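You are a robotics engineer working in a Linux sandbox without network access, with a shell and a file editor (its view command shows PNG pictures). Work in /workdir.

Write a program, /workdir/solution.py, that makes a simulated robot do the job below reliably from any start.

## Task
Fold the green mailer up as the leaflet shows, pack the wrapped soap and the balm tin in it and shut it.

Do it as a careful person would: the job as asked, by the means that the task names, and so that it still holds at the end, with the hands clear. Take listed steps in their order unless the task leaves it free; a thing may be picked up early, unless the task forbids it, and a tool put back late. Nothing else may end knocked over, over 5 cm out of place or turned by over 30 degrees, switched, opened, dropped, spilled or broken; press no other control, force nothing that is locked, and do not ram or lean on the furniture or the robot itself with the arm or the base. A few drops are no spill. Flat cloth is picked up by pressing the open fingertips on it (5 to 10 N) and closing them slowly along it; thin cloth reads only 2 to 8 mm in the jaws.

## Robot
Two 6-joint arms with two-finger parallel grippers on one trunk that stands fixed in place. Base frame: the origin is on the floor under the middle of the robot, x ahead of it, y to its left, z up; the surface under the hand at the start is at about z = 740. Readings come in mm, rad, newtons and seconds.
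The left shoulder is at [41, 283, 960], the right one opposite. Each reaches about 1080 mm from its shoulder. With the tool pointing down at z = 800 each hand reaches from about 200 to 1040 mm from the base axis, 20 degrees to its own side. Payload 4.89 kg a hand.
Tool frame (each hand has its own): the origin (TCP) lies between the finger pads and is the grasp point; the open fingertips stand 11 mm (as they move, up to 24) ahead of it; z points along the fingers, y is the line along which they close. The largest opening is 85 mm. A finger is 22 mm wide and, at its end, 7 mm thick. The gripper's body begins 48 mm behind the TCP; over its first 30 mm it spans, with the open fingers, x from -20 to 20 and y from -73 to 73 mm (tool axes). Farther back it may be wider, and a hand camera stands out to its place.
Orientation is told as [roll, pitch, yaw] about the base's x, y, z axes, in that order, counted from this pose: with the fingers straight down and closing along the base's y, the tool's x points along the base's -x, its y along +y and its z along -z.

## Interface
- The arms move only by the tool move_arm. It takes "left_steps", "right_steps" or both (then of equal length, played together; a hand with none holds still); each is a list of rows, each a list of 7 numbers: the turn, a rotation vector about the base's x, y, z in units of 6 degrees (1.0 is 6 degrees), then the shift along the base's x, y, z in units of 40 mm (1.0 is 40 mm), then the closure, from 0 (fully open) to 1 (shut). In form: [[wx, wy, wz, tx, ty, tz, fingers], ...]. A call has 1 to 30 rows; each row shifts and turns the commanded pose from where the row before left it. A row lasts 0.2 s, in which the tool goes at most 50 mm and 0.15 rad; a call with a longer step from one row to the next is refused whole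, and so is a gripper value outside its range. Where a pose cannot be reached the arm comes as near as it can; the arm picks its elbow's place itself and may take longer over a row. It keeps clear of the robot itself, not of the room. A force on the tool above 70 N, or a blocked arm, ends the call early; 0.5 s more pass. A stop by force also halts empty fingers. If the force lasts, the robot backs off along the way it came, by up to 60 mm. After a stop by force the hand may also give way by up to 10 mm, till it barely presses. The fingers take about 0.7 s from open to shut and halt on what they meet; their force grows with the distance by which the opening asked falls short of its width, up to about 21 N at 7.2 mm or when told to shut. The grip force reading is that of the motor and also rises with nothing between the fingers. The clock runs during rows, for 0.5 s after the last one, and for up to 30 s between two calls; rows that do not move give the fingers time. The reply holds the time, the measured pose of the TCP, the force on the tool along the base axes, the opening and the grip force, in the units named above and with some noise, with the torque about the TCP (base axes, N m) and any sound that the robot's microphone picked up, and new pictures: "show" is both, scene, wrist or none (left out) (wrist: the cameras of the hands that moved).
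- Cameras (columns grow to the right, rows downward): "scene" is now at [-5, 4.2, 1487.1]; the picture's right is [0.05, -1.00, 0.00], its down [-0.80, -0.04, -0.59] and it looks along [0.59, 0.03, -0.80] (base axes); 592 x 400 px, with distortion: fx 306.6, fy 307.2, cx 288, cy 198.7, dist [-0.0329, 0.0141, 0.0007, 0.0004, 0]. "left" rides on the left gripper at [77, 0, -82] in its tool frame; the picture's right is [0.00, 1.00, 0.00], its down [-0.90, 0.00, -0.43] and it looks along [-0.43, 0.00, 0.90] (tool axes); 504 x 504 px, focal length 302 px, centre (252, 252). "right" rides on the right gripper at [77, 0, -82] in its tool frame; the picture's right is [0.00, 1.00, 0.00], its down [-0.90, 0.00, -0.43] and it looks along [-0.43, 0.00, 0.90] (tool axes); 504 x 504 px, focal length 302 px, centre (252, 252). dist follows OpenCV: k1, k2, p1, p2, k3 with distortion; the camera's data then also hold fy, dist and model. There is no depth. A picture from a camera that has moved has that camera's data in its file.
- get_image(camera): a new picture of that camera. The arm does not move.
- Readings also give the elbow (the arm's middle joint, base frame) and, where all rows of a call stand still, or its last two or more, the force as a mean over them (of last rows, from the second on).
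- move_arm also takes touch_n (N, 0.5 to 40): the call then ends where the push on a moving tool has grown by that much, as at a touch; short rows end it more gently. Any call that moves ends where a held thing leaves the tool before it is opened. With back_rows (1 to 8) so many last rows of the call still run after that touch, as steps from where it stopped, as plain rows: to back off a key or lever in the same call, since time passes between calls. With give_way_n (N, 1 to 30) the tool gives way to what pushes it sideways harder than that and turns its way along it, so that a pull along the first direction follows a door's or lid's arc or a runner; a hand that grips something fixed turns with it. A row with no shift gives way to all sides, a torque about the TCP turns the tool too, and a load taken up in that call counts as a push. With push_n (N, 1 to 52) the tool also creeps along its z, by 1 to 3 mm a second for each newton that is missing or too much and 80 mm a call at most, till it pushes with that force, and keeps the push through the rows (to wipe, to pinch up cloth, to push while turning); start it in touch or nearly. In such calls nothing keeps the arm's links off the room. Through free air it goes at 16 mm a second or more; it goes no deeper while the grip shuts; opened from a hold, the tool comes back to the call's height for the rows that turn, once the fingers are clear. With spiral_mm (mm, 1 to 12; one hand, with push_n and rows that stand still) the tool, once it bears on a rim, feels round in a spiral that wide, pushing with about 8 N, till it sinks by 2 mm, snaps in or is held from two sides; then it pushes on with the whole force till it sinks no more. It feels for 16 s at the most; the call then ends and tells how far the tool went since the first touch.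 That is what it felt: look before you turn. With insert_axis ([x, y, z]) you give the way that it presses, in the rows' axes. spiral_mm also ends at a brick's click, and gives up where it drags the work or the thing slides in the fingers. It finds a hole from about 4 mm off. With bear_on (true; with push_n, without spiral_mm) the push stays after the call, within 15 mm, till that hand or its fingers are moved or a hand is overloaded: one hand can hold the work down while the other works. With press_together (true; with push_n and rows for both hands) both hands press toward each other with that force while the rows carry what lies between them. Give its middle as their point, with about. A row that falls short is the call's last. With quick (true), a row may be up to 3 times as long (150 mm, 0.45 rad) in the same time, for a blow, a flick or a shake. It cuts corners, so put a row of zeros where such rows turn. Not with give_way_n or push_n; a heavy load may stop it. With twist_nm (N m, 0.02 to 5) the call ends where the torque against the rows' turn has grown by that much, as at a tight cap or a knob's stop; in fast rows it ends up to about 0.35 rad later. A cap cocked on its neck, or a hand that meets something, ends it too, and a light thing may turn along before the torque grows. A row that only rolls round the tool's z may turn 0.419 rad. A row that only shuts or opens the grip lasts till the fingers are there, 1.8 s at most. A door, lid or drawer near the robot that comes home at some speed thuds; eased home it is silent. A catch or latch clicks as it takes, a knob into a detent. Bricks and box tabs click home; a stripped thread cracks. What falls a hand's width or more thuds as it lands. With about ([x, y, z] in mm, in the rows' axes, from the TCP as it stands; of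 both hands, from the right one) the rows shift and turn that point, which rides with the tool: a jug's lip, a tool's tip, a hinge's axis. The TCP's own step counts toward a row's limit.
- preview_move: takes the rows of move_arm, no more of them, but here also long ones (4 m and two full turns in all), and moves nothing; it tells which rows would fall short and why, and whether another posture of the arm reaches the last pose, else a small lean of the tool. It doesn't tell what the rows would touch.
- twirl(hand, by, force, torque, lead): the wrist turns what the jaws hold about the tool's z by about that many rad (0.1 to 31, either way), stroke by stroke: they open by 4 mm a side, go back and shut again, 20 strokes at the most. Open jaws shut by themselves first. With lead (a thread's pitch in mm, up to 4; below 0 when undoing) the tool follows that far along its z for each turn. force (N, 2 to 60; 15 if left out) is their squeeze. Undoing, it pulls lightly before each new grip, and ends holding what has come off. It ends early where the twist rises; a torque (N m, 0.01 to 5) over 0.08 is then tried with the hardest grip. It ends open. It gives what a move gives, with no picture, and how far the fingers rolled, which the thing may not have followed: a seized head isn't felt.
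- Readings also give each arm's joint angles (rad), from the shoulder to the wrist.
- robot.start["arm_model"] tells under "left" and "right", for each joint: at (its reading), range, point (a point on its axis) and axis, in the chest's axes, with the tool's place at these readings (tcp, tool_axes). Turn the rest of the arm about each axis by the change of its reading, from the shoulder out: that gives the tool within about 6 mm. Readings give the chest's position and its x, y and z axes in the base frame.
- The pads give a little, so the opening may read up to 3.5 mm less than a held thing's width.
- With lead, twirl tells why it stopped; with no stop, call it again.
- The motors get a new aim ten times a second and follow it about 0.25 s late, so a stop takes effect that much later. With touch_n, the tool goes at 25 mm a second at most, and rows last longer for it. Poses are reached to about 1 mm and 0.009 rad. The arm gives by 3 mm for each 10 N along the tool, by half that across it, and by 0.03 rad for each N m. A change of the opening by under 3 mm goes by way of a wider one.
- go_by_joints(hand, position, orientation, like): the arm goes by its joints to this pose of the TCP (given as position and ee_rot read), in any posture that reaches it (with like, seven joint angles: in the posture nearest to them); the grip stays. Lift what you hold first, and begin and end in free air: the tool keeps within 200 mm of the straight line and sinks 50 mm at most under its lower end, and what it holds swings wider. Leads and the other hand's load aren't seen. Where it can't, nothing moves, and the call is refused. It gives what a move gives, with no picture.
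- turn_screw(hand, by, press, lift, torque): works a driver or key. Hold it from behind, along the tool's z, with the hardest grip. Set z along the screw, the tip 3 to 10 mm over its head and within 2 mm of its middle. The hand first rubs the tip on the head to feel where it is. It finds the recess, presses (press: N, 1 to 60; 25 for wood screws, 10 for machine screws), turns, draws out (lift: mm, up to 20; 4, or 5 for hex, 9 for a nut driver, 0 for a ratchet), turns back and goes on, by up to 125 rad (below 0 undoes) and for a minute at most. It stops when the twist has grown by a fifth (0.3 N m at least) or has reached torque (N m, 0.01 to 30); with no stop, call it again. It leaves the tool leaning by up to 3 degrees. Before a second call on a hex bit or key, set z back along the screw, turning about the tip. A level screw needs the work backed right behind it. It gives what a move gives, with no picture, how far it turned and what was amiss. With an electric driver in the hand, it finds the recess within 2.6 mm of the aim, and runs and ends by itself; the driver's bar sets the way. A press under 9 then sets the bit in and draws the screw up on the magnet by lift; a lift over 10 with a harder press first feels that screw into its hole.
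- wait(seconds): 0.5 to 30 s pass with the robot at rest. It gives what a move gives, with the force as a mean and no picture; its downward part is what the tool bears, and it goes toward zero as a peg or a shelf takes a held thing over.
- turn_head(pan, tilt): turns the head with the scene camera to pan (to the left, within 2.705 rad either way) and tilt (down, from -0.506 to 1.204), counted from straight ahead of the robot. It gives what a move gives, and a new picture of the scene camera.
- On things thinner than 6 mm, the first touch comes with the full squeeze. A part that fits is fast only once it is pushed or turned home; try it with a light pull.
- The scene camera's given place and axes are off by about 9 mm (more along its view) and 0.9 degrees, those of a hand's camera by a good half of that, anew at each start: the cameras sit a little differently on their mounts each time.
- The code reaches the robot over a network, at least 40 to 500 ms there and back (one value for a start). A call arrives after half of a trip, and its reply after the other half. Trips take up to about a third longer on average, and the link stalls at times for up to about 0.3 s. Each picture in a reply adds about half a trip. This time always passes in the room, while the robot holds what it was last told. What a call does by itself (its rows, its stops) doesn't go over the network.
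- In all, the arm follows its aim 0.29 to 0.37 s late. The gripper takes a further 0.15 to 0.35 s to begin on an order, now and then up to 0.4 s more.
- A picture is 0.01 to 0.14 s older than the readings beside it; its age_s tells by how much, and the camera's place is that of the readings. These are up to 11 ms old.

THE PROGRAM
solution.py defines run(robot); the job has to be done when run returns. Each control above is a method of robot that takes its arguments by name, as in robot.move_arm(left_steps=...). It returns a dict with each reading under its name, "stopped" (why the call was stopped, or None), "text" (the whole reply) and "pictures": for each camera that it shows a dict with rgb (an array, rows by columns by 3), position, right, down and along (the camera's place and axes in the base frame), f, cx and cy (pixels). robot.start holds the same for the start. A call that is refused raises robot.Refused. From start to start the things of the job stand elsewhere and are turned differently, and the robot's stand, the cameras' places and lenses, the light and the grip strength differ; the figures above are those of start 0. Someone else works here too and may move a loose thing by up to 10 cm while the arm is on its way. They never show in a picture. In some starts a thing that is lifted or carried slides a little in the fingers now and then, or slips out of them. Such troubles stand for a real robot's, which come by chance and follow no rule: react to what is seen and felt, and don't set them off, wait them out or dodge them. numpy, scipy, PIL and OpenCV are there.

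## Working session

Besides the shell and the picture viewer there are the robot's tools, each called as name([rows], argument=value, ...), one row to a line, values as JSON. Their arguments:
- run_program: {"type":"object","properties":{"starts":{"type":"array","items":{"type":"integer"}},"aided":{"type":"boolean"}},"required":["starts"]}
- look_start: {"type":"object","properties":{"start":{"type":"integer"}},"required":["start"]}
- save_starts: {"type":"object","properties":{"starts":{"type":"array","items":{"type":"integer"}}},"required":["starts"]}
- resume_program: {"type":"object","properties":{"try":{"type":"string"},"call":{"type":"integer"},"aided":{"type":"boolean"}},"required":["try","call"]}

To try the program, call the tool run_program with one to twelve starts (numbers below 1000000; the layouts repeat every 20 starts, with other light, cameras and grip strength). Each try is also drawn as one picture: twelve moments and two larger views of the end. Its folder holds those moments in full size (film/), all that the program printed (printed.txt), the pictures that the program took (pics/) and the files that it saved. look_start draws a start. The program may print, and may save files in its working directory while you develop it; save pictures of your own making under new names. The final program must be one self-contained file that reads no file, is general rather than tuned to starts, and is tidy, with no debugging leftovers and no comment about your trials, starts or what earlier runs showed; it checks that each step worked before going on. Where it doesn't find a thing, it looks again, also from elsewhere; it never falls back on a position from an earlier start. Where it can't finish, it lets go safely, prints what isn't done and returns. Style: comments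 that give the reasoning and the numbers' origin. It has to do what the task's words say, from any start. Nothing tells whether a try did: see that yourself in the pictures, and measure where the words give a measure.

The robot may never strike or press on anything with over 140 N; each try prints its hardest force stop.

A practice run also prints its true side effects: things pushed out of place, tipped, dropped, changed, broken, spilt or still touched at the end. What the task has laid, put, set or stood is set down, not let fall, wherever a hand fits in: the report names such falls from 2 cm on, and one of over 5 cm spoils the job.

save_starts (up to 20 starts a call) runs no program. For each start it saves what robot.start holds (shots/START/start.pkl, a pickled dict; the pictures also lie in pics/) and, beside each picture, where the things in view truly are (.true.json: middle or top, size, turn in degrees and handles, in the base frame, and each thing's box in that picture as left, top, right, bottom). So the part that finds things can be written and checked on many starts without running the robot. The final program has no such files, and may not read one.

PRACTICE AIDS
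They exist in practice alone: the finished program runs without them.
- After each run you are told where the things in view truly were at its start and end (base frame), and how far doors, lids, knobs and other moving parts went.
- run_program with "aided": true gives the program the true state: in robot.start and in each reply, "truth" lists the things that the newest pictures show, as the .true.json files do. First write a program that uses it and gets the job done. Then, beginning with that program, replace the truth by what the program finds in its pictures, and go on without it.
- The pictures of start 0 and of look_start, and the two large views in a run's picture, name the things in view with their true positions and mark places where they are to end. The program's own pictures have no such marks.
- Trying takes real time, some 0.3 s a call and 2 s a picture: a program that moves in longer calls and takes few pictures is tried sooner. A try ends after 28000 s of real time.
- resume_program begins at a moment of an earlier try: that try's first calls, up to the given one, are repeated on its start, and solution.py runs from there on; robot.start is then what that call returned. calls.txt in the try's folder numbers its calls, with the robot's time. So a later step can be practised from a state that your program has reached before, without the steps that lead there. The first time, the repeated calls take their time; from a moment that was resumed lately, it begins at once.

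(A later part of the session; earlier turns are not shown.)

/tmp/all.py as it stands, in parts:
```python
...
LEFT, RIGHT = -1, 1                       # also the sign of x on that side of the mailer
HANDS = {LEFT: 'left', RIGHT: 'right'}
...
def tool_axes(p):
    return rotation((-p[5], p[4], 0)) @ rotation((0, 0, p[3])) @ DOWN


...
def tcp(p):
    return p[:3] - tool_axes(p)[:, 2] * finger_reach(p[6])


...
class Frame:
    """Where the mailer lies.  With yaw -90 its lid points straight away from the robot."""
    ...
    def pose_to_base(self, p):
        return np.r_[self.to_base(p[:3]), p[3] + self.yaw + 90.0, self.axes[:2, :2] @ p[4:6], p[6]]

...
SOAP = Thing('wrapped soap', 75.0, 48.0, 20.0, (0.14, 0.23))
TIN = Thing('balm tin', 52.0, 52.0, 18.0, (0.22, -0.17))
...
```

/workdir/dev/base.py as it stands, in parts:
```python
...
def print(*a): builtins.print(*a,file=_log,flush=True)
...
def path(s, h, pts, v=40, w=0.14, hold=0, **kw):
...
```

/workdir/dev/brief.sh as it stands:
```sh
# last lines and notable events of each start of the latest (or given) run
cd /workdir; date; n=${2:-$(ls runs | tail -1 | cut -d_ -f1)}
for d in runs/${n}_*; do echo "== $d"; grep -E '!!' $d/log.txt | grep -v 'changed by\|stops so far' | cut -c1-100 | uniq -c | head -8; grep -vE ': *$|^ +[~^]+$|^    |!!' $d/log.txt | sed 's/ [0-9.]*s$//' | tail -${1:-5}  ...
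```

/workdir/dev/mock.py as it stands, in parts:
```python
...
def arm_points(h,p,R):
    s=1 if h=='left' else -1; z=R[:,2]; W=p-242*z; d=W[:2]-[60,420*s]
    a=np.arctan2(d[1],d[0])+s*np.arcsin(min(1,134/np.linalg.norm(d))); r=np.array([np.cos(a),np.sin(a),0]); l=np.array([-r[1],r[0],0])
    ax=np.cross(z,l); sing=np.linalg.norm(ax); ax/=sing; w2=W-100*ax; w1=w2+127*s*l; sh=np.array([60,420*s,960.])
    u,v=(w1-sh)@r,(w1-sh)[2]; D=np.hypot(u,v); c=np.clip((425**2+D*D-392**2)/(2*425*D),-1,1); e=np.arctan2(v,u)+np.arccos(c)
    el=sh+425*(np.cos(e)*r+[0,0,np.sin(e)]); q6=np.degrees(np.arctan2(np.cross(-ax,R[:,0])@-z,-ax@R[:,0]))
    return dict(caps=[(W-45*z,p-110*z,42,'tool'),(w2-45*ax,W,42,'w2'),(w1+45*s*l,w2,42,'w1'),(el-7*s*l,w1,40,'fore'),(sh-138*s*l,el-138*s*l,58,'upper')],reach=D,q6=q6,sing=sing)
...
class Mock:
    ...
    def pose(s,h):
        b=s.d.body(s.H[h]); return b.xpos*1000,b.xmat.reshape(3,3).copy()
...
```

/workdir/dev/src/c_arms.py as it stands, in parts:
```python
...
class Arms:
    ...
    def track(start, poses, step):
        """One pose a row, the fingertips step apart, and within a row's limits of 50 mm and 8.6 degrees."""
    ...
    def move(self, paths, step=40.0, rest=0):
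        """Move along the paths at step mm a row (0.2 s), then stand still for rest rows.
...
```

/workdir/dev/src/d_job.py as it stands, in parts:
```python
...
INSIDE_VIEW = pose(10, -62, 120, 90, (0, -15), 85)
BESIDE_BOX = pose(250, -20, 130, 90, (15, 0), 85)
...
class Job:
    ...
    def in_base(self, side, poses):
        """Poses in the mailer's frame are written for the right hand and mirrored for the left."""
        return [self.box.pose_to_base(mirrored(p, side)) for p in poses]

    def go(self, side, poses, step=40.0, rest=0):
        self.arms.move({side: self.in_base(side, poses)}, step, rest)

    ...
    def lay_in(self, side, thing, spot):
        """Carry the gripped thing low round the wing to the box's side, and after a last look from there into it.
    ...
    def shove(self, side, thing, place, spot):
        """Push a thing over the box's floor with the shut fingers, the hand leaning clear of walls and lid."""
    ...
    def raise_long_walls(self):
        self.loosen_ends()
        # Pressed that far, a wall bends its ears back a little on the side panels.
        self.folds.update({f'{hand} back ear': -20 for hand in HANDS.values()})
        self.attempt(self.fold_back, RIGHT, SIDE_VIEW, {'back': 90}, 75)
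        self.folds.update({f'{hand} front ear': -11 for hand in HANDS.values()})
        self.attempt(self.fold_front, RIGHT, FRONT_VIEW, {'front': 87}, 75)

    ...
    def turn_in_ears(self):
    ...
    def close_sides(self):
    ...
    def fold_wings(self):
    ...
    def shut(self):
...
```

run_program(starts=[1,4,5,12,19,2], aided=true)

```text
start 1: the program ran to its end; ended at 437 s after 185 calls; force stops 0; side effects: gift box is still touched; picture: runs/026_start1/film.png
truly, at the start (base frame, mm): green mailer middle [446.0, -177.0, 741.0], turned 35.0 degrees; wrapped soap middle [516.0, 253.0, 750.0], turned -177.0 degrees; green mailer inside top [444.0, -174.0, 742.0], turned 35.0 degrees; balm tin middle [519.0, -487.0, 749.0], turned -77.0 degrees; green mailer right inner wall middle [603.0, -68.0, 741.0], turned to 0.0 degrees (shut 90.0, open 0.0); green mailer right wall top middle [575.0, -87.0, 741.0], turned to 0.0 degrees (shut 90.0, open 0.0); green mailer right back ear middle [489.0, -42.0, 741.0], turned to 0.0 degrees (shut 90.0, open 0.0); green mailer left front ear middle [403.0, -313.0, 741.0], turned to -0.0 degrees (shut 90.0, open 0.0); green mailer front wall middle [496.0, -249.0, 741.0], turned to 0.0 degrees (shut 90.0, open 0.0); green mailer right lid wing middle [432.0, 28.0, 741.0], turned to 0.0 degrees (shut 90.0, open 0.0); green mailer right outer wall middle [547.0, -107.0, 741.0], turned to -0.0 degrees (shut 90.0, open 0.0); leaflet middle [839.0, 250.0, 873.0], turned -85.0 degrees; green mailer left outer wall middle [345.0, -248.0, 741.0], turned to -0.0 degrees (shut 90.0, open 0.0); green mailer left wall top middle [317.0, -267.0, 741.0], turned to -0.0 degrees (shut 90.0, open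 0.0); green mailer right front ear middle [588.0, -183.0, 741.0], turned to -0.0 degrees (shut 90.0, open 0.0); green mailer left inner wall middle [289.0, -287.0, 741.0], turned to -0.0 degrees (shut 90.0, open 0.0)
truly, at the end (base frame, mm): green mailer middle [517.0, -154.0, 741.0], turned -94.0 degrees; wrapped soap middle [516.0, 253.0, 750.0], turned -177.0 degrees; green mailer inside top [521.0, -154.0, 742.0], turned -94.0 degrees; green mailer left back ear middle [555.0, -69.0, 772.0], turned to 90.5 degrees (shut 90.0, open 0.0); green mailer left front ear middle [487.0, -65.0, 775.0], turned to 93.4 degrees (shut 90.0, open 0.0); green mailer back wall middle [573.0, -159.0, 773.0], turned to 88.9 degrees (shut 90.0, open 0.0); green mailer left outer wall middle [526.0, -32.0, 741.0], turned to 0.0 degrees (shut 90.0, open 0.0); green mailer front wall middle [455.0, -149.0, 772.0], turned to 80.1 degrees (shut 90.0, open 0.0); green mailer left wall top middle [529.0, 3.0, 741.0], turned to 1.0 degrees (shut 90.0, open 0.0); green mailer lid middle [573.0, -159.0, 860.0], turned to 1.3 degrees (shut 90.0, open 0.0); green mailer left lid wing middle [582.0, -52.0, 861.0], turned to 0.6 degrees (shut 90.0, open 0.0); green mailer right front ear middle [473.0, -237.0, 775.0], turned to 94.6 degrees (shut 90.0, open 0.0); green mailer right back ear middle [541.0, -244.0, 772.0], turned to 90.9 degrees (shut 90.0, open 0.0); green mailer left inner wall middle [532.0, 36.0, 742.0], turned to -0.0 degrees (shut 90.0, open 0.0); green mailer right inner wall middle [502.0, -345.0, 741.0], turned to -0.0 degrees (shut 90.0, open 0.0); green mailer right wall top middle [504.0, -311.0, 741.0], turned to 0.3 degrees (shut 90.0, open 0.0)
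truly, parts that move: green mailer right inner wall turns from 90 (shut) to 0 (open) degrees: 0 at the start, 0 to 0 on the way, -0 at the end; green mailer right wall top turns from 90 (shut) to 0 (open) degrees: 0 at the start, 0 to 0.5 on the way, 0.3 at the end; green mailer right back ear turns from 90 (shut) to 0 (open) degrees: 0 at the start, -40.2 to 161.2 on the way, 90.9 at the end; green mailer left front ear turns from 90 (shut) to 0 (open) degrees: -0 at the start, -30.6 to 166 on the way, 93.4 at the end; green mailer front wall turns from 90 (shut) to 0 (open) degrees: 0 at the start, 0 to 154.4 on the way, 80.1 at the end; green mailer right lid wing turns from 90 (shut) to 0 (open) degrees: 0 at the start, 0 to 21.9 on the way, 7 at the end; green mailer right outer wall turns from 90 (shut) to 0 (open) degrees: -0 at the start, -0 to -0 on the way, 0 at the end; green mailer left outer wall turns from 90 (shut) to 0 (open) degrees: -0 at the start, -0.2 to 0.6 on the way, 0 at the end

start 4: the program ran to its end; ended at 400 s after 179 calls; force stops 1, the hardest at 70 N; side effects: gift box is still touched; picture: runs/026_start4/film.png
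truly, at the start (base frame, mm): green mailer middle [504.0, -154.0, 741.0], turned -23.0 degrees; wrapped soap middle [422.0, 154.0, 750.0], turned 59.0 degrees; green mailer inside top [506.0, -151.0, 742.0], turned -23.0 degrees; balm tin middle [337.0, -281.0, 749.0], turned -16.0 degrees; green mailer tuck flap middle [607.0, 83.0, 741.0], turned to -0.0 degrees (shut 90.0, open 0.0); green mailer lid middle [573.0, 6.0, 741.0], turned to -0.0 degrees (shut 90.0, open 0.0); green mailer left lid wing middle [476.0, 49.0, 741.0], turned to 0.0 degrees (shut 90.0, open 0.0); green mailer back wall middle [539.0, -74.0, 741.0], turned to -0.0 degrees (shut 90.0, open 0.0); green mailer left back ear middle [434.0, -30.0, 741.0], turned to 0.0 degrees (shut 90.0, open 0.0); green mailer right lid wing middle [672.0, -35.0, 741.0], turned to 0.0 degrees (shut 90.0, open 0.0); green mailer right front ear middle [574.0, -279.0, 741.0], turned to -0.0 degrees (shut 90.0, open 0.0); green mailer right back ear middle [642.0, -120.0, 741.0], turned to 0.0 degrees (shut 90.0, open 0.0); green mailer left outer wall middle [391.0, -106.0, 741.0], turned to -0.0 degrees (shut 90.0, open 0.0); green mailer left wall top middle [360.0, -92.0, 741.0], turned to 0.0 degrees (shut 90.0, open 0.0); green mailer right inner wall middle [679.0, -230.0, 741.0], turned to 0.0 degrees (shut 90.0, open 0.0); green mailer front wall middle [469.0, -235.0, 741.0], turned to 0.0 degrees (shut 90.0, open 0.0)
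truly, at the end (base frame, mm): green mailer middle [506.0, -122.0, 741.0], turned -87.0 degrees; wrapped soap middle [453.0, 268.0, 750.0], turned 0.0 degrees; green mailer inside top [510.0, -121.0, 742.0], turned -87.0 degrees; balm tin middle [453.0, -525.0, 749.0], turned -15.0 degrees; green mailer left back ear middle [534.0, -33.0, 772.0], turned to 93.0 degrees (shut 90.0, open 0.0); green mailer left front ear middle [465.0, -36.0, 775.0], turned to 91.2 degrees (shut 90.0, open 0.0); green mailer back wall middle [563.0, -119.0, 773.0], turned to 87.8 degrees (shut 90.0, open 0.0); green mailer left outer wall middle [500.0, 1.0, 741.0], turned to 0.0 degrees (shut 90.0, open 0.0); green mailer front wall middle [445.0, -125.0, 772.0], turned to 81.2 degrees (shut 90.0, open 0.0); green mailer left wall top middle [498.0, 35.0, 741.0], turned to 1.0 degrees (shut 90.0, open 0.0); green mailer lid middle [565.0, -119.0, 860.0], turned to 1.3 degrees (shut 90.0, open 0.0); green mailer left lid wing middle [560.0, -12.0, 861.0], turned to 0.1 degrees (shut 90.0, open 0.0); green mailer right back ear middle [542.0, -207.0, 772.0], turned to 93.4 degrees (shut 90.0, open 0.0); green mailer right front ear middle [474.0, -211.0, 775.0], turned to 92.2 degrees (shut 90.0, open 0.0); green mailer left inner wall middle [496.0, 69.0, 742.0], turned to -0.0 degrees (shut 90.0, open 0.0); green mailer right inner wall middle [515.0, -313.0, 741.0], turned to -0.0 degrees (shut 90.0, open 0.0)
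truly, parts that move: green mailer tuck flap turns from 90 (shut) to 0 (open) degrees: -0 at the start, -0 to 88.9 on the way, 45.5 at the end; green mailer lid turns from 90 (shut) to 0 (open) degrees: -0 at the start, -0.2 to 5.4 on the way, 1.3 at the end; green mailer left lid wing turns from 90 (shut) to 0 (open) degrees: 0 at the start, 0 to 0.1 on the way, 0.1 at the end; green mailer back wall turns from 90 (shut) to 0 (open) degrees: -0 at the start, -0 to 157 on the way, 87.8 at the end; green mailer left back ear turns from 90 (shut) to 0 (open) degrees: 0 at the start, -40.8 to 165 on the way, 93 at the end; green mailer right lid wing turns from 90 (shut) to 0 (open) degrees: 0 at the start, 0 to 19.2 on the way, 5.7 at the end; green mailer right front ear turns from 90 (shut) to 0 (open) degrees: -0 at the start, -34.5 to 163.8 on the way, 92.2 at the end; green mailer right back ear turns from 90 (shut) to 0 (open) degrees: 0 at the start, -40.8 to 164 on the way, 93.4 at the end

start 5: the program ran to its end; ended at 200 s after 98 calls; force stops 2, the hardest at 70 N; side effects: gift box is still touched; picture: runs/026_start5/film.png
truly, at the start (base frame, mm): green mailer middle [637.0, 135.0, 741.0], turned 177.0 degrees; wrapped soap middle [677.0, 443.0, 750.0], turned -173.0 degrees; green mailer inside top [637.0, 131.0, 742.0], turned 177.0 degrees; balm tin middle [627.0, -234.0, 749.0], turned 80.0 degrees; green mailer tuck flap middle [622.0, -123.0, 741.0], turned to -0.0 degrees (shut 90.0, open 0.0); green mailer lid middle [627.0, -40.0, 741.0], turned to -0.0 degrees (shut 90.0, open 0.0); green mailer left lid wing middle [733.0, -47.0, 741.0], turned to 0.0 degrees (shut 90.0, open 0.0); green mailer right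 lid wing middle [520.0, -34.0, 741.0], turned to 0.0 degrees (shut 90.0, open 0.0); green mailer back wall middle [632.0, 47.0, 741.0], turned to -0.0 degrees (shut 90.0, open 0.0); green mailer left back ear middle [745.0, 42.0, 741.0], turned to 0.0 degrees (shut 90.0, open 0.0); green mailer right back ear middle [519.0, 55.0, 741.0], turned to 0.0 degrees (shut 90.0, open 0.0); green mailer right front ear middle [529.0, 228.0, 741.0], turned to -0.0 degrees (shut 90.0, open 0.0); green mailer left outer wall middle [760.0, 127.0, 741.0], turned to -0.0 degrees (shut 90.0, open 0.0); green mailer front wall middle [642.0, 222.0, 741.0], turned to 0.0 degrees (shut 90.0, open 0.0); green mailer right outer wall middle [514.0, 142.0, 741.0], turned to -0.0 degrees (shut 90.0, open 0.0); green mailer right wall top middle [480.0, 144.0, 741.0], turned to 0.0 degrees (shut 90.0, open 0.0)
truly, at the end (base frame, mm): green mailer middle [520.0, -125.0, 741.0], turned -90.0 degrees; green mailer inside top [524.0, -125.0, 742.0], turned -90.0 degrees; balm tin middle [729.0, -399.0, 749.0], turned 80.0 degrees; green mailer front wall middle [433.0, -125.0, 741.0], turned to 0.1 degrees (shut 90.0, open 0.0); green mailer back wall middle [609.0, -125.0, 741.0], turned to 0.0 degrees (shut 90.0, open 0.0); green mailer right front ear middle [434.0, -238.0, 741.0], turned to 0.4 degrees (shut 90.0, open 0.0); green mailer left outer wall middle [521.0, -2.0, 741.0], turned to 0.0 degrees (shut 90.0, open 0.0); green mailer left back ear middle [607.0, -12.0, 741.0], turned to 0.5 degrees (shut 90.0, open 0.0); green mailer right outer wall middle [520.0, -248.0, 741.0], turned to 0.1 degrees (shut 90.0, open 0.0); green mailer right back ear middle [607.0, -239.0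, 741.0], turned to 0.0 degrees (shut 90.0, open 0.0); green mailer left wall top middle [521.0, 32.0, 741.0], turned to 0.6 degrees (shut 90.0, open 0.0); green mailer left front ear middle [434.0, -12.0, 741.0], turned to 0.5 degrees (shut 90.0, open 0.0); green mailer lid middle [695.0, -126.0, 741.0], turned to -0.0 degrees (shut 90.0, open 0.0); green mailer right wall top middle [520.0, -283.0, 741.0], turned to 0.0 degrees (shut 90.0, open 0.0); green mailer left lid wing middle [697.0, -19.0, 741.0], turned to 0.6 degrees (shut 90.0, open 0.0); green mailer left inner wall middle [521.0, 66.0, 741.0], turned to 0.0 degrees (shut 90.0, open 0.0)
truly, parts that move: green mailer tuck flap turns from 90 (shut) to 0 (open) degrees: -0 at the start, -0 to 0.6 on the way, 0.6 at the end; green mailer lid turns from 90 (shut) to 0 (open) degrees: -0 at the start, -0 to 0.1 on the way, -0 at the end; green mailer left lid wing turns from 90 (shut) to 0 (open) degrees: 0 at the start, 0 to 0.7 on the way, 0.6 at the end; green mailer right lid wing turns from 90 (shut) to 0 (open) degrees: 0 at the start, 0 to 1.1 on the way, 0.9 at the end; green mailer back wall turns from 90 (shut) to 0 (open) degrees: -0 at the start, -0.1 to -0 on the way, 0 at the end; green mailer left back ear turns from 90 (shut) to 0 (open) degrees: 0 at the start, 0 to 0.5 on the way, 0.5 at the end; green mailer right back ear turns from 90 (shut) to 0 (open) degrees: 0 at the start, -0.1 to 0.8 on the way, 0 at the end; green mailer right front ear turns from 90 (shut) to 0 (open) degrees: -0 at the start, -0 to 0.4 on the way, 0.4 at the end

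start 12: the program ran to its end; ended at 671 s after 320 calls; force stops 0; side effects: gift box left side is still touched; gift box left roll is still touched; picture: runs/026_start12/film.png
truly, at the start (base frame, mm): green mailer middle [688.0, 77.0, 741.0], turned -105.0 degrees; wrapped soap middle [688.0, 414.0, 750.0], turned 155.0 degrees; green mailer inside top [692.0, 76.0, 742.0], turned -105.0 degrees; balm tin middle [762.0, -152.0, 749.0], turned -16.0 degrees; green mailer left front ear middle [634.0, 209.0, 741.0], turned to -0.0 degrees (shut 90.0, open 0.0); green mailer right inner wall middle [639.0, -107.0, 741.0], turned to 0.0 degrees (shut 90.0, open 0.0); green mailer right wall top middle [648.0, -75.0, 741.0], turned to 0.0 degrees (shut 90.0, open 0.0); green mailer right front ear middle [576.0, -10.0, 741.0], turned to -0.0 degrees (shut 90.0, open 0.0); green mailer right outer wall middle [657.0, -41.0, 741.0], turned to -0.0 degrees (shut 90.0, open 0.0); green mailer left inner wall middle [738.0, 262.0, 741.0], turned to 0.0 degrees (shut 90.0, open 0.0); green mailer left wall top middle [729.0, 229.0, 741.0], turned to 0.0 degrees (shut 90.0, open 0.0); green mailer front wall middle [604.0, 100.0, 741.0], turned to 0.0 degrees (shut 90.0, open 0.0); green mailer left outer wall middle [720.0, 196.0, 741.0], turned to -0.0 degrees (shut 90.0, open 0.0); green mailer right back ear middle [743.0, -54.0, 741.0], turned to 0.0 degrees (shut 90.0, open 0.0)
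truly, at the end (base frame, mm): green mailer middle [615.0, -129.0, 741.0], turned -89.0 degrees; wrapped soap middle [617.0, -111.0, 752.0], turned -180.0 degrees; green mailer inside top [619.0, -129.0, 742.0], turned -89.0 degrees; balm tin middle [639.0, -173.0, 751.0], turned -18.0 degrees; green mailer left wall top middle [613.0, -41.0, 805.0], turned to 93.0 degrees (shut 90.0, open 0.0); green mailer left front ear middle [580.0, -41.0, 773.0], turned to 89.8 degrees (shut 90.0, open 0.0); green mailer left lid wing middle [618.0, -49.0, 780.0], turned to 96.7 degrees (shut 90.0, open 0.0); green mailer left outer wall middle [613.0, -38.0, 773.0], turned to 90.2 degrees (shut 90.0, open 0.0); green mailer left inner wall middle [613.0, -44.0, 773.0], turned to 86.4 degrees (shut 90.0, open 0.0); green mailer right wall top middle [617.0, -218.0, 805.0], turned to 93.7 degrees (shut 90.0, open 0.0); green mailer lid middle [620.0, -129.0, 804.0], turned to 94.2 degrees (shut 90.0, open 0.0); green mailer tuck flap middle [563.0, -130.0, 775.0], turned to 84.9 degrees (shut 90.0, open 0.0); green mailer front wall middle [557.0, -130.0, 773.0], turned to 86.4 degrees (shut 90.0, open 0.0); green mailer right front ear middle [584.0, -218.0, 773.0], turned to 89.5 degrees (shut 90.0, open 0.0); green mailer right lid wing middle [621.0, -208.0, 780.0], turned to 97.6 degrees (shut 90.0, open 0.0); green mailer right inner wall middle [617.0, -215.0, 773.0], turned to 85.6 degrees (shut 90.0, open 0.0)
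truly, parts that move: green mailer left front ear turns from 90 (shut) to 0 (open) degrees: -0 at the start, -30.1 to 162.6 on the way, 89.8 at the end; green mailer right inner wall turns from 90 (shut) to 0 (open) degrees: 0 at the start, -0.1 to 129 on the way, 85.6 at the end; green mailer right wall top turns from 90 (shut) to 0 (open) degrees: 0 at the start, 0 to 96.8 on the way, 93.7 at the end; green mailer right front ear turns from 90 (shut) to 0 (open) degrees: -0 at the start, -30 to 164.4 on the way, 89.5 at the end; green mailer right outer wall turns from 90 (shut) to 0 (open) degrees: -0 at the start, -0 to 90.5 on the way, 89.6 at the end; green mailer left inner wall turns from 90 (shut) to 0 (open) degrees: 0 at the start, 0 to 129.2 on the way, 86.4 at the end; green mailer left wall top turns from 90 (shut) to 0 (open) degrees: 0 at the start, -0.1 to 95.2 on the way, 93 at the end; green mailer front wall turns from 90 (shut) to 0 (open) degrees: 0 at the start, 0 to 154.3 on the way, 86.4 at the end

start 19: the program ran to its end; ended at 315 s after 162 calls; force stops 2, the hardest at 70 N; side effects: gift box is still touched; picture: runs/026_start19/film.png
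truly, at the start (base frame, mm): green mailer middle [441.0, -97.0, 741.0], turned -127.0 degrees; wrapped soap middle [487.0, 280.0, 750.0], turned -167.0 degrees; green mailer inside top [445.0, -100.0, 742.0], turned -127.0 degrees; balm tin middle [375.0, -429.0, 749.0], turned 52.0 degrees; green mailer left inner wall middle [556.0, 56.0, 741.0], turned to 0.0 degrees (shut 90.0, open 0.0); green mailer left wall top middle [535.0, 29.0, 741.0], turned to 0.0 degrees (shut 90.0, open 0.0); green mailer left outer wall middle [515.0, 1.0, 741.0], turned to -0.0 degrees (shut 90.0, open 0.0); green mailer left front ear middle [440.0, 45.0, 741.0], turned to -0.0 degrees (shut 90.0, open 0.0); green mailer left back ear middle [578.0, -58.0, 741.0], turned to 0.0 degrees (shut 90.0, open 0.0); green mailer front wall middle [371.0, -45.0, 741.0], turned to 0.0 degrees (shut 90.0, open 0.0); green mailer left lid wing middle [646.0, -117.0, 741.0], turned to 0.0 degrees (shut 90.0, open 0.0); leaflet middle [790.0, 312.0, 873.0], turned -74.0 degrees; green mailer back wall middle [512.0, -150.0, 741.0], turned to -0.0 degrees (shut 90.0, open 0.0); green mailer tuck flap middle [649.0, -252.0, 741.0], turned to -0.0 degrees (shut 90.0, open 0.0); green mailer right lid wing middle [519.0, -288.0, 741.0], turned to 0.0 degrees (shut 90.0, open 0.0); green mailer lid middle [582.0, -202.0, 741.0], turned to -0.0 degrees (shut 90.0, open 0.0)
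truly, at the end (base frame, mm): green mailer middle [496.0, -135.0, 741.0], turned -87.0 degrees; wrapped soap middle [487.0, 280.0, 750.0], turned -167.0 degrees; green mailer inside top [500.0, -135.0, 742.0], turned -87.0 degrees; balm tin middle [452.0, -523.0, 749.0], turned 52.0 degrees; green mailer left front ear middle [454.0, -50.0, 775.0], turned to 93.3 degrees (shut 90.0, open 0.0); green mailer left back ear middle [522.0, -45.0, 772.0], turned to 90.4 degrees (shut 90.0, open 0.0); green mailer front wall middle [435.0, -138.0, 772.0], turned to 80.2 degrees (shut 90.0, open 0.0); green mailer back wall middle [552.0, -131.0, 773.0], turned to 89.6 degrees (shut 90.0, open 0.0); green mailer left outer wall middle [489.0, -12.0, 741.0], turned to 0.0 degrees (shut 90.0, open 0.0); green mailer left wall top middle [487.0, 22.0, 741.0], turned to 1.0 degrees (shut 90.0, open 0.0); green mailer lid middle [552.0, -131.0, 860.0], turned to 1.2 degrees (shut 90.0, open 0.0); green mailer left lid wing middle [545.0, -25.0, 861.0], turned to 0.1 degrees (shut 90.0, open 0.0); green mailer right front ear middle [465.0, -224.0, 775.0], turned to 92.6 degrees (shut 90.0, open 0.0); green mailer right back ear middle [533.0, -221.0, 772.0], turned to 89.6 degrees (shut 90.0, open 0.0); green mailer left inner wall middle [485.0, 56.0, 742.0], turned to -0.1 degrees (shut 90.0, open 0.0); green mailer right inner wall middle [508.0, -326.0, 741.0], turned to -0.0 degrees (shut 90.0, open 0.0)
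truly, parts that move: green mailer left inner wall turns from 90 (shut) to 0 (open) degrees: 0 at the start, -0.1 to 0 on the way, -0.1 at the end; green mailer left wall top turns from 90 (shut) to 0 (open) degrees: 0 at the start, 0 to 2.6 on the way, 1 at the end; green mailer left outer wall turns from 90 (shut) to 0 (open) degrees: -0 at the start, -0.4 to 0.1 on the way, 0 at the end; green mailer left front ear turns from 90 (shut) to 0 (open) degrees: -0 at the start, -32.8 to 167.1 on the way, 93.3 at the end; green mailer left back ear turns from 90 (shut) to 0 (open) degrees: 0 at the start, -40.5 to 162 on the way, 90.4 at the end; green mailer front wall turns from 90 (shut) to 0 (open) degrees: 0 at the start, 0 to 155.1 on the way, 80.2 at the end; green mailer left lid wing turns from 90 (shut) to 0 (open) degrees: 0 at the start, 0 to 0.1 on the way, 0.1 at the end; green mailer back wall turns from 90 (shut) to 0 (open) degrees: -0 at the start, -0 to 156.8 on the way, 89.6 at the end

start 2: the program ran to its end; ended at 688 s after 319 calls; force stops 0; side effects: none; picture: runs/026_start2/film.png
truly, at the start (base frame, mm): green mailer middle [620.0, 14.0, 741.0], turned 142.0 degrees; wrapped soap middle [702.0, 352.0, 750.0], turned -64.0 degrees; green mailer inside top [618.0, 11.0, 742.0], turned 142.0 degrees; balm tin middle [821.0, -192.0, 749.0], turned 92.0 degrees; green mailer lid middle [512.0, -123.0, 741.0], turned to -0.0 degrees (shut 90.0, open 0.0); green mailer left lid wing middle [595.0, -190.0, 741.0], turned to 0.0 degrees (shut 90.0, open 0.0); green mailer right front ear middle [585.0, 152.0, 741.0], turned to -0.0 degrees (shut 90.0, open 0.0); green mailer tuck flap middle [460.0, -188.0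, 741.0], turned to -0.0 degrees (shut 90.0, open 0.0); green mailer back wall middle [566.0, -55.0, 741.0], turned to -0.0 degrees (shut 90.0, open 0.0); green mailer right inner wall middle [470.0, 133.0, 741.0], turned to 0.0 degrees (shut 90.0, open 0.0); green mailer left back ear middle [656.0, -124.0, 741.0], turned to 0.0 degrees (shut 90.0, open 0.0); green mailer right wall top middle [497.0, 112.0, 741.0], turned to 0.0 degrees (shut 90.0, open 0.0); green mailer right lid wing middle [428.0, -57.0, 741.0], turned to 0.0 degrees (shut 90.0, open 0.0); green mailer right outer wall middle [524.0, 91.0, 741.0], turned to -0.0 degrees (shut 90.0, open 0.0); green mailer right back ear middle [478.0, 17.0, 741.0], turned to 0.0 degrees (shut 90.0, open 0.0); green mailer left outer wall middle [717.0, -62.0, 741.0], turned to -0.0 degrees (shut 90.0, open 0.0)
truly, at the end (base frame, mm): green mailer middle [573.0, -117.0, 741.0], turned -90.0 degrees; wrapped soap middle [576.0, -97.0, 752.0], turned 0.0 degrees; balm tin middle [598.0, -163.0, 751.0], turned 93.0 degrees; green mailer right wall top middle [574.0, -206.0, 805.0], turned to 92.0 degrees (shut 90.0, open 0.0); green mailer right outer wall middle [574.0, -208.0, 773.0], turned to 89.6 degrees (shut 90.0, open 0.0); green mailer right lid wing middle [576.0, -196.0, 781.0], turned to 98.2 degrees (shut 90.0, open 0.0); green mailer right front ear middle [541.0, -206.0, 773.0], turned to 89.5 degrees (shut 90.0, open 0.0); green mailer right inner wall middle [574.0, -203.0, 773.0], turned to 87.4 degrees (shut 90.0, open 0.0); green mailer right back ear middle [606.0, -205.0, 772.0], turned to 89.5 degrees (shut 90.0, open 0.0); green mailer lid middle [577.0, -117.0, 804.0], turned to 92.2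 degrees (shut 90.0, open 0.0); green mailer tuck flap middle [521.0, -117.0, 775.0], turned to 87.0 degrees (shut 90.0, open 0.0); green mailer front wall middle [516.0, -117.0, 773.0], turned to 86.6 degrees (shut 90.0, open 0.0); green mailer back wall middle [630.0, -117.0, 773.0], turned to 88.3 degrees (shut 90.0, open 0.0); leaflet middle [920.0, 290.0, 873.0], turned -77.0 degrees; green mailer left wall top middle [573.0, -28.0, 805.0], turned to 91.3 degrees (shut 90.0, open 0.0); green mailer left outer wall middle [573.0, -26.0, 773.0], turned to 89.6 degrees (shut 90.0, open 0.0)
truly, parts that move: green mailer lid turns from 90 (shut) to 0 (open) degrees: -0 at the start, -5.1 to 92.3 on the way, 92.2 at the end; green mailer left lid wing turns from 90 (shut) to 0 (open) degrees: 0 at the start, 0 to 172 on the way, 98.2 at the end; green mailer right front ear turns from 90 (shut) to 0 (open) degrees: -0 at the start, -29.8 to 165.2 on the way, 89.5 at the end; green mailer tuck flap turns from 90 (shut) to 0 (open) degrees: -0 at the start, -0 to 106.7 on the way, 87 at the end; green mailer back wall turns from 90 (shut) to 0 (open) degrees: -0 at the start, -0.1 to 155.2 on the way, 88.3 at the end; green mailer right inner wall turns from 90 (shut) to 0 (open) degrees: 0 at the start, 0 to 129.9 on the way, 87.4 at the end; green mailer left back ear turns from 90 (shut) to 0 (open) degrees: 0 at the start, -34.7 to 160.6 on the way, 89.6 at the end; green mailer right wall top turns from 90 (shut) to 0 (open) degrees: 0 at the start, 0 to 93.7 on the way, 92 at the end
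```

```bash
sh /workdir/dev/brief.sh 7
```

```text
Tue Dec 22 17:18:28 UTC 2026
== runs/026_start1
      1   !! right hand out of reach, approached as far as the arm can: row 5 (row 5: the arm would meet the
      4   !! right hand out of reach, approached as far as the arm can: row 1 (row 1: the arm would meet the
#185 t437 right_long_walls: Lf[-2,-2,22]  AIMr[1,-139,57,0,3,0,0]
n_ears
  File "solution.py", line 1057, in right_long_walls
  File "solution.py", line 595, in go
  File "solution.py", line 553, in move
<run_path>.Failed: a move was cut short: a pose was out of reach

== runs/026_start12
      1   !! stopped in row 10 (right hand): the held thing left the tool
      1   !! heard: click, click
      1   !! stopped in row 10 (left hand): the held thing left the tool
      1   !! heard: click, click
NE')
  File "solution.py", line 1264, in <lambda>
  File "solution.py", line 1185, in run
  File "solution.py", line 1174, in shut
  File "solution.py", line 636, in attempt
<run_path>.Failed: would not fold: lid, flap

== runs/026_start19
      1   !! stopped in row 4 (right hand): the force on the tool passed its limit at 70 N (the readings are
      1   !! stopped in row 5 (right hand): the force on the tool passed its limit at 70 N (the readings are
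      1   !! right hand out of reach, approached as far as the arm can: row 5 (row 5: the arm would meet the
      4   !! right hand out of reach, approached as far as the arm can: row 1 (row 1: the arm would meet the
#162 t315 right_long_walls: Lf[-2,-2,26]  AIMr[4,-141,55,0,1,0,0]
n_ears
  File "solution.py", line 1057, in right_long_walls
  File "solution.py", line 595, in go
  File "solution.py", line 553, in move
<run_path>.Failed: a move was cut short: a pose was out of reach

== runs/026_start2
      1   !! stopped in row 10 (right hand): the held thing left the tool
      1   !! heard: click, click
      1   !! stopped in row 16 (right hand): the held thing left the tool
      1   !! stopped in row 10 (left hand): the held thing left the tool
      1   !! heard: click, click
#311 t665 tuck_lid: Lf[0,0,9] Rf[0,-1,2] L=61 T=107
#312 t672 tuck_lid: Lf[0,0,10] L=92 T=87
#313 t676 tuck_lid: Lf[0,0,9] 
#314 t678 look: Lf[0,0,10] 
  FIT39 n=370 moved[0.0,0.2;0.1] err[0.6,-1.0,-0.2] T=78(87) rbe=84 L=86(92)
#319 t688 withdraw:   lagl[-1.5,-0.1,0.6] lagr[1.1,-0.7,-1.3]
DONE
== runs/026_start4
      1   !! stopped in row 4 (right hand): the force on the tool passed its limit at 70 N (the readings are
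      1   !! right hand out of reach, approached as far as the arm can: row 6 (row 6: the arm would meet the
      4   !! right hand out of reach, approached as far as the arm can: row 1 (row 1: the arm would meet the
#179 t400 right_long_walls: Lf[1,-4,25]  AIMr[5,-141,53,0,1,0,0]
n_ears
  File "solution.py", line 1057, in right_long_walls
  File "solution.py", line 595, in go
  File "solution.py", line 553, in move
<run_path>.Failed: a move was cut short: a pose was out of reach

== runs/026_start5
      1   !! stopped in row 17 (right hand): the force on the tool passed its limit at 70 N (the readings ar
      1   !! stopped in row 7 (right hand): the force on the tool passed its limit at 70 N (the readings are
#97 t198 lift_edge: Lf[-4,-1,17] 
#98 t200 lift_edge: Lf[-1,-1,2]  AIMr[-8,1,1,0,0,0,0]
 4, -1.5), at(width - 3.5, -1.5)], 6, rest=1)
  File "solution.py", line 595, in go
  File "solution.py", line 553, in move
<run_path>.Failed: a move was cut short: stopped in row 7 (right hand): the force on the tool passed its limit at 70 N (the readings are from after the stop); the command
```

View /workdir/runs/026_start2/film.png

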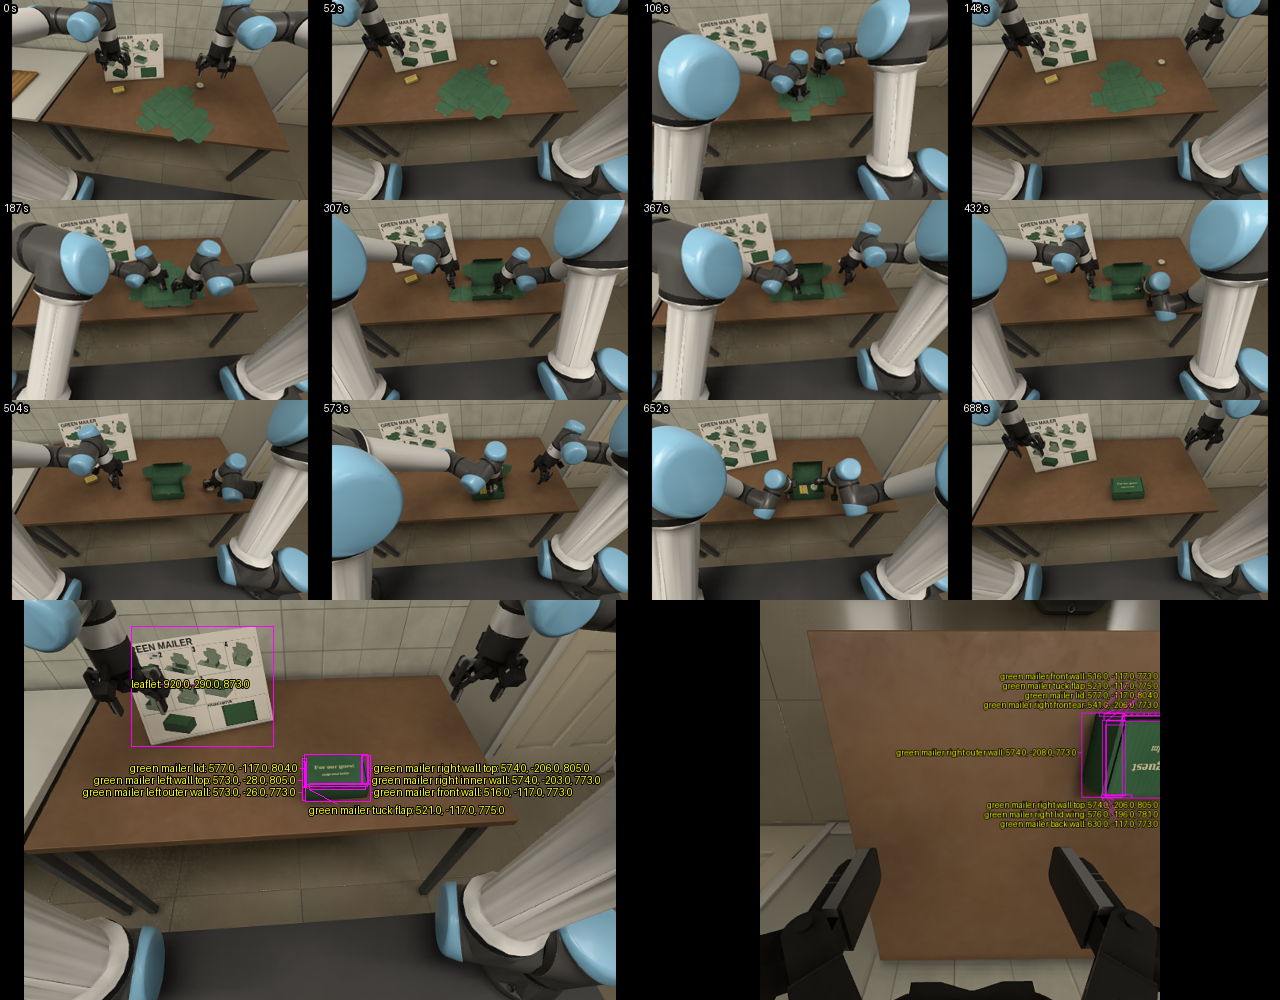

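```bash
cd /workdir; cp -r dev/src dev/src_026; grep -vE ': *$|^ +[~^]+$|^    ' runs/026_start12/log.txt | sed 's/ [0-9.]*s$//' | tail -66 | head -58 | grep -E "=|lag" | cut -c1-150; grep -h lag runs/026_start5/log.txt | cut -c1-100
```

```text
  FIT29 n=399 moved[0.7,0.3;-0.6] err[-0.9,0.1,0.3] ri=94(84) li=93(85)
  FIT30 n=399 moved[6.0,0.5;-0.9] err[-0.3,-0.2,0.6] ri=94(84)
  FIT31 n=290 moved[1.0,0.7;0.6] err[-1.8,-0.6,-0.4] rbe=84 rfe=83(90) ri=93(84)
  FIT32 n=402 moved[-0.6,-0.7;-0.1] err[-1.3,0.1,-0.3] lbe=84 ri=93(84)
  FIT33 n=266 moved[2.5,0.2;0.1] err[-0.8,-0.2,-0.4] 
#271 t552 fold_wing: Lf[0,-1,12] L=-5 rw=172
#273 t554 fold_wing: Lf[-1,-2,12] rw=98
  FIT34 n=283 moved[-0.6,0.1;-0.2] err[-0.2,-0.3,-0.3] lbe=90 B=84 rw=97
#279 t562 hold_wall: Lf[1,-1,11] Rf[-2,0,-0] ri=86 AIMr[1,0,-1,0,0,0,7]
#281 t566 leave_wall: Rf[-1,1,13] lt=93
  FIT35 n=221 moved[0.8,0.5;0.3] err[-1.0,-0.9,-0.6] rbe=92 rfe=91
#286 t573 fold_wing: Rf[0,2,8] L=-1
#287 t580 fold_wing: Rf[0,1,12] L=-7 lw=172
#288 t581 fold_wing: Rf[0,3,7] lw=97
  FIT36 n=223 moved[-0.4,-0.6;0.2] err[-0.6,-1.3,-0.8] lw=95
  FIT37 n=303 moved[-0.2,-0.6;-0.4] err[-0.4,-0.7,-0.4] rbe=84
#300 t602 tuck_lid: Lf[0,-2,11] L=-1
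#301 t609 tuck_lid: Lf[0,-2,10] Rf[0,-2,2] L=66 T=105
#302 t615 tuck_lid: Lf[0,-1,12] L=94 T=85
  FIT38 n=349 moved[-0.2,0.6;0.0] err[-0.2,-0.3,-0.4] T=76(85) rbe=92 L=88(94)
  FIT39 n=345 moved[-0.2,-0.2;-0.0] err[-0.0,-0.1,-0.4] T=77(85)
#2 t4 withdraw:   lagl[-0.4,-1.6,-0.3] lagr[1.5,-0.4,1.2]
#12 t24 withdraw:  box[-13,-13,0,1,0]  lagl[0.4,-0.5,-2.1]
#23 t53 withdraw:  box[-13,-13,0,1,0]  lagr[-1.7,-1.2,1.5]
#35 t74 withdraw:   lagr[1.6,-1.9,-1.7]
#45 t97 withdraw:  box[37,210,0,-8,0]  lagl[-0.4,0.5,-1.5] lagr[0.6,0.5,1.1]
#53 t115 withdraw:  box[2,-4,0,32,0]  lagl[-0.0,2.2,-1.4]
#61 t130 withdraw:  box[31,-5,0,0,0]  lagr[0.2,2.5,-0.0]
#69 t149 withdraw:  box[14,11,0,51,0]  lagl[-0.8,-1.3,1.2] lagr[-0.2,-1.2,-0.0]
#77 t164 withdraw:  box[25,-19,0,0,0]  lagr[-1.6,-2.0,2.8]
#85 t181 withdraw:  box[16,7,0,19,0]  lagl[1.5,-0.6,-2.7] lagr[1.2,-0.5,-2.1]
```

```bash
cd /workdir; for s in 12 2; do echo == $s; grep -vE ': *$|^ +[~^]+$|^    ' runs/026_start$s/log.txt | sed 's/ [0-9.]*s$//' | grep -E "lock|roll_in|set_down|shove|out_of| by (left|right)" | cut -c1-120 | tail -26; done; echo; for s in 1 4; do grep -E "rub.*box" runs/026_start$s/log.txt | grep -v 'f\[' | cut -c1-60 | tr '\n' ' '; echo; done
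```

```text
== 12
#168 t343 roll_in: Lf[-1,-1,22] ro=89 rt=10 ri=118
#169 t346 roll_in: Lf[1,0,3] rfe=90 rt=45 ri=129
#170 t347 roll_in: Lf[2,2,21] Rf[-3,0,-1] 
#171 t351 lock: Lf[2,3,20] Rf[0,-1,32] rt=73 ri=106
#172 t353 lock: Lf[2,4,19] Rf[1,-4,39] 
#173 t355 lock: Lf[3,4,19] Rf[-2,-4,48]  AIMr[-1,0,20,0,0,0,8]
#174 t359 lock: Lf[2,3,20] Rf[0,-3,43] rt=97 ri=84
#192 t392 roll_in: Rf[2,0,12] 
#193 t396 roll_in: Lf[-2,0,1] Rf[1,0,11] lo=90 lt=12 li=53
#194 t398 roll_in: Rf[1,-1,10] lt=10 li=114
#195 t401 roll_in:  lbe=90 lt=44 li=129
#196 t402 roll_in: Lf[1,-3,-0] Rf[-1,-1,10]  AIMr[1,0,5,-1,-1,1,7]
#197 t406 lock: Lf[-5,-3,29] Rf[1,2,12] lt=74 li=104 AIMl[0,0,14,0,0,0,3]
#198 t408 lock: Lf[-5,-2,34] Rf[1,2,12]  AIMl[-1,0,17,0,1,0,3]
#199 t410 lock: Lf[-7,-3,42] Rf[1,2,11]  AIMl[-1,0,20,0,0,0,8]
#200 t412 lock: Lf[-4,-3,45] Rf[1,3,11] 
#201 t414 lock: Lf[-8,-6,49] Rf[1,3,11]  AIMl[-1,0,24,0,1,0,8]
#202 t417 lock: Lf[-7,-5,45] Rf[1,2,11] lt=95 li=85
  balm tin by right: [ 800.  -388.5    0. ] true [801.0, -388.0, 749.0] -16.0 tilt 0
#225 t462 set_down:   AIMr[-1,-2,2,0,0,0,9]
  balm tin by right: [ 637.3 -148.2    0. ] true [638.0, -147.0, 751.0] -15.0 tilt 0
#234 t479 shove:  rt=95
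  balm tin by right: [ 637.6 -171.2    0. ] true [639.0, -170.0, 751.0] -17.0 tilt 0
  wrapped soap by left: [686.5 414.  156. ] true [688.0, 414.0, 750.0] 155.0 tilt 0
#252 t516 set_down:   AIMl[-1,1,2,0,0,0,10]
  wrapped soap by left: [ 617.1 -104.8  180. ] true [616.0, -106.0, 752.0] 180.0 tilt 0
== 2
  balm tin by right: [ 821.  -191.5    0. ] true [821.0, -192.0, 749.0] 92.0 tilt 0
#32 t67 set_down:   AIMr[-1,-2,2,0,0,0,9]
#182 t394 roll_in: Lf[-2,0,24] 
#183 t398 roll_in: Lf[-2,-2,25] ro=90 rt=12 ri=52
#184 t400 roll_in: Lf[-1,-1,23] rt=10 ri=116
#185 t403 roll_in: Lf[0,0,3] rfe=90 rt=42 ri=130
#186 t404 roll_in: Lf[2,-8,24] Rf[-1,1,1] 
#187 t409 lock: Lf[3,-6,23] Rf[0,0,31] rt=93 ri=87
#188 t411 lock: Lf[1,-3,22] Rf[0,-2,34] 
#206 t448 roll_in: Rf[0,2,12] 
#207 t453 roll_in: Lf[-1,0,2] Rf[0,0,12] lo=90 lt=14 li=54
#208 t455 roll_in: Rf[0,2,13] lt=10 li=117
#209 t458 roll_in:  lfe=90 lt=45 li=129
#210 t459 roll_in: Lf[2,-1,0] Rf[-1,4,12]  AIMr[1,1,5,0,-1,0,7]
#211 t464 lock: Lf[-3,-3,30] Rf[-2,2,11] lt=93 li=87
  balm tin by right: [ 815.5 -390.     0. ] true [817.0, -390.0, 749.0] 92.0 tilt 0
#234 t513 set_down: Rf[0,1,2]  AIMr[-1,0,3,0,0,0,9]
  balm tin by right: [ 592.7 -137.1    0. ] true [594.0, -136.0, 751.0] 93.0 tilt 0
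  balm tin by right: [ 594.5 -163.5    0. ] true [595.0, -163.0, 751.0] 93.0 tilt 0
  wrapped soap by left: [701. 353. 116.] true [702.0, 352.0, 750.0] -64.0 tilt 0
#261 t565 set_down:   AIMl[0,0,2,0,0,0,9]
  wrapped soap by left: [574.1 -95.6 180. ] true [574.0, -97.0, 752.0] 1.0 tilt 0

#43 t98 rub:  box[151,-127,0,2,0]  #51 t116 rub:  box[-33,36,0,0,0]  #56 t129 rub:  box[1,2,0,0,0]  #59 t136 rub:  box[-21,-8,0,-44,0]  #64 t149 rub:  box[0,2,0,1,0]  #67 t154 rub:  box[-35,7,0,0,0]  #75 t174 rub:  box[-16,7,0,-40,0]  #80 t187 rub:  box[-2,1,0,0,0]  #83 t195 rub:  box[-48,10,0,-46,0]  
#53 t114 rub:  box[4,0,0,1,0]  #69 t150 rub:  box[10,38,0,0,0]  #77 t167 rub:  box[15,1,0,16,0]  
```

```bash
cd /workdir; cat > dev/dry.py <<'EOF'
"""kinematic dry run: smallest wrist radius u and largest reach for each step, for given box frames"""
import sys,glob,traceback,os
os.chdir('/workdir/dev'); sys.path.insert(0,'.')
from mock import arm_points
exec(''.join(open(f).read() for f in sorted(glob.glob('src/[a-d]_*.py'))))
def metrics(side,p):
    a=arm_points(HANDS[side],tcp(p),tool_axes(p)); w2=a['caps'][2][1]; w1=a['caps'][3][1]; sh=np.array([60,-420*side,960.])
    return np.linalg.norm((w1-sh)[:2]),a['reach'],min(w1[0],w2[0]),abs(a['q6']),a['sing']
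class Dry(Arms):
    def __init__(s): s.aim={h:pose(560,-50-370*h,1040,gap=85) for h in HANDS}; s.clicks=0; s.out={}
    def opening(s,side): return 7 if s.aim[side][6]<1 else s.aim[side][6]+9
    def force(s,side): return np.array([0,0,20.])
    def measured(s,side,gap): return s.aim[side]
    def settle(s): pass
    def play(s,paths,step,rest,**o):
        s.clicks=2; n=[f.name for f in traceback.extract_stack() if hasattr(Job,f.name) and f.name not in('go','look','carry','attempt','press')][-1]
        for h,P in paths.items():
            for p in s.track(s.aim[h],P,40): s.out.setdefault(n+HANDS[h][0].upper(),[]).append(metrics(h,p))
            s.aim[h]=P[-1]
        return None,None
class J(Job):
    def __init__(s,f): s.arms=Dry(); s.table=740; s.box=Frame(f[0],f[1],740,f[2]); s.folds={}; s.places={}
    def look(s,side,view,expected=None): s.go(side,[view]); s.folds.update(expected or {})
if __name__=='__main__':
  for f in eval(sys.argv[1]):
    j=J(f); j.raise_long_walls(); j.turn_in_ears(); j.close_sides()
    for h,t,sp in((RIGHT,TIN,(44,22)),(LEFT,SOAP,(-20,1))):
        j.arms.aim[h]=j.in_base(h,[pose(380,0,7,0,(0,-20))])[0]; j.lay_in(h,t,sp); j.shove(h,t,np.array([20.,22,0]),sp); j.arms.move({h:j.in_base(h,[INSIDE_VIEW,BESIDE_BOX])}) if 0 else None
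    j.fold_wings(); j.shut(); print('==',f)
    for k,v in j.arms.out.items():
        v=np.array(v); lo,hi=v.min(0),v.max(0)
        if lo[1]<215 or hi[1]>780 or lo[2]<185 or hi[3]>160 or lo[4]<.3: print(f'{k:22s} u {lo[0]:.0f} D {lo[1]:.0f}..{hi[1]:.0f} x {lo[2]:.0f} q6 {hi[3]:.0f} sing {lo[4]:.2f}')
EOF
python3 dev/dry.py "[(517,-154,-94),(496,-135,-87),(485,-200,-97),(485,-105,-83),(630,-155,-97)]"; python3 - <<'EOF'
import sys; sys.path.insert(0,'/workdir/dev')
from dry import *
for f,e in (((517,-154,-94),(1,-139,57)),((496,-135,-87),(4,-141,55)),((506,-122,-87),(5,-141,53))):
    p=Frame(f[0],f[1],740,f[2]).pose_to_base(pose(50,-95,45,0,(30,-25)))+pose(*e); print(np.round(metrics(RIGHT,p)))
print(np.round(metrics(RIGHT,pose(384.5,-339,850,0,(-20,0),85))))
EOF
grep -h "out of reach" runs/026_start1/log.txt | head -1; grep -rh "robot's body" runs/0[01]*/printed.txt runs/02*/printed.txt | head -2
```

```text
== (517, -154, -94)
fold_frontR            u 178 D 185..339 x 164 q6 92 sing 0.94
fold_earsR             u 211 D 213..422 x 256 q6 95 sing 0.70
right_long_wallsR      u 89 D 105..472 x 128 q6 93 sing 0.78
close_sidesR           u 115 D 139..352 x 152 q6 112 sing 0.80
hold_wallR             u 200 D 206..267 x 227 q6 14 sing 0.99
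leave_wallR            u 204 D 208..230 x 232 q6 14 sing 0.99
fold_wingsR            u 171 D 172..326 x 228 q6 105 sing 0.97
fold_wingR             u 168 D 168..454 x 228 q6 44 sing 0.62
shutR                  u 204 D 213..290 x 230 q6 30 sing 0.99
== (496, -135, -87)
fold_frontR            u 163 D 167..348 x 147 q6 96 sing 0.96
right_long_wallsR      u 106 D 116..490 x 146 q6 98 sing 0.78
close_sidesR           u 135 D 160..361 x 171 q6 116 sing 0.80
hold_wallR             u 188 D 194..259 x 217 q6 8 sing 1.00
leave_wallR            u 192 D 196..220 x 222 q6 7 sing 1.00
fold_wingsR            u 163 D 164..341 x 221 q6 109 sing 0.93
fold_wingR             u 162 D 162..477 x 221 q6 47 sing 0.62
shutR                  u 192 D 201..285 x 220 q6 36 sing 1.00
tuck_lidR              u 191 D 213..602 x 229 q6 95 sing 0.92
== (485, -200, -97)
raise_long_wallsR      u 175 D 206..453 x 208 q6 104 sing 0.99
fold_frontR            u 122 D 133..297 x 130 q6 97 sing 0.94
fold_earsR             u 161 D 162..386 x 199 q6 100 sing 0.71
right_long_wallsR      u 36 D 56..435 x 85 q6 98 sing 0.78
close_sidesR           u 69 D 120..309 x 103 q6 118 sing 0.81
roll_inR               u 211 D 211..267 x 228 q6 48 sing 0.67
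hold_wallR             u 145 D 152..213 x 190 q6 11 sing 0.99
leave_wallR            u 149 D 154..175 x 195 q6 11 sing 0.99
lay_inR                u 166 D 169..304 x 189 q6 118 sing 0.97
fold_wingsR            u 110 D 112..290 x 169 q6 112 sing 0.94
fold_wingR             u 105 D 105..423 x 162 q6 51 sing 0.63
shutR                  u 148 D 160..248 x 193 q6 33 sing 0.99
tuck_lidR              u 141 D 174..558 x 201 q6 94 sing 0.91
== (485, -105, -83)
fold_frontR            u 170 D 174..357 x 142 q6 96 sing 0.96
right_long_wallsR      u 118 D 127..500 x 162 q6 97 sing 0.78
close_sidesR           u 146 D 169..370 x 187 q6 115 sing 0.80
hold_wallR             u 196 D 202..268 x 214 q6 7 sing 1.00
leave_wallR            u 201 D 204..229 x 219 q6 7 sing 1.00
lay_inL                u 207 D 209..505 x 255 q6 70 sing 0.96
fold_wingsR            u 173 D 174..350 x 218 q6 109 sing 0.93
fold_wingR             u 172 D 172..486 x 232 q6 47 sing 0.62
shutR                  u 200 D 209..292 x 217 q6 36 sing 1.00
== (630, -155, -97)
lift_edgeR             u 368 D 388..786 x 399 q6 94 sing 1.00
right_long_wallsR      u 201 D 210..568 x 239 q6 88 sing 0.80
[107. 137. 145.  37.   1.]
[113. 147. 148.  47.   1.]
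[123. 150. 161.  41.   1.]
[119. 151. 177.  13.   1.]
  !! right hand out of reach, approached as far as the arm can: row 5 (row 5: the arm would meet the robot's body; short by 21.0 mm and
```

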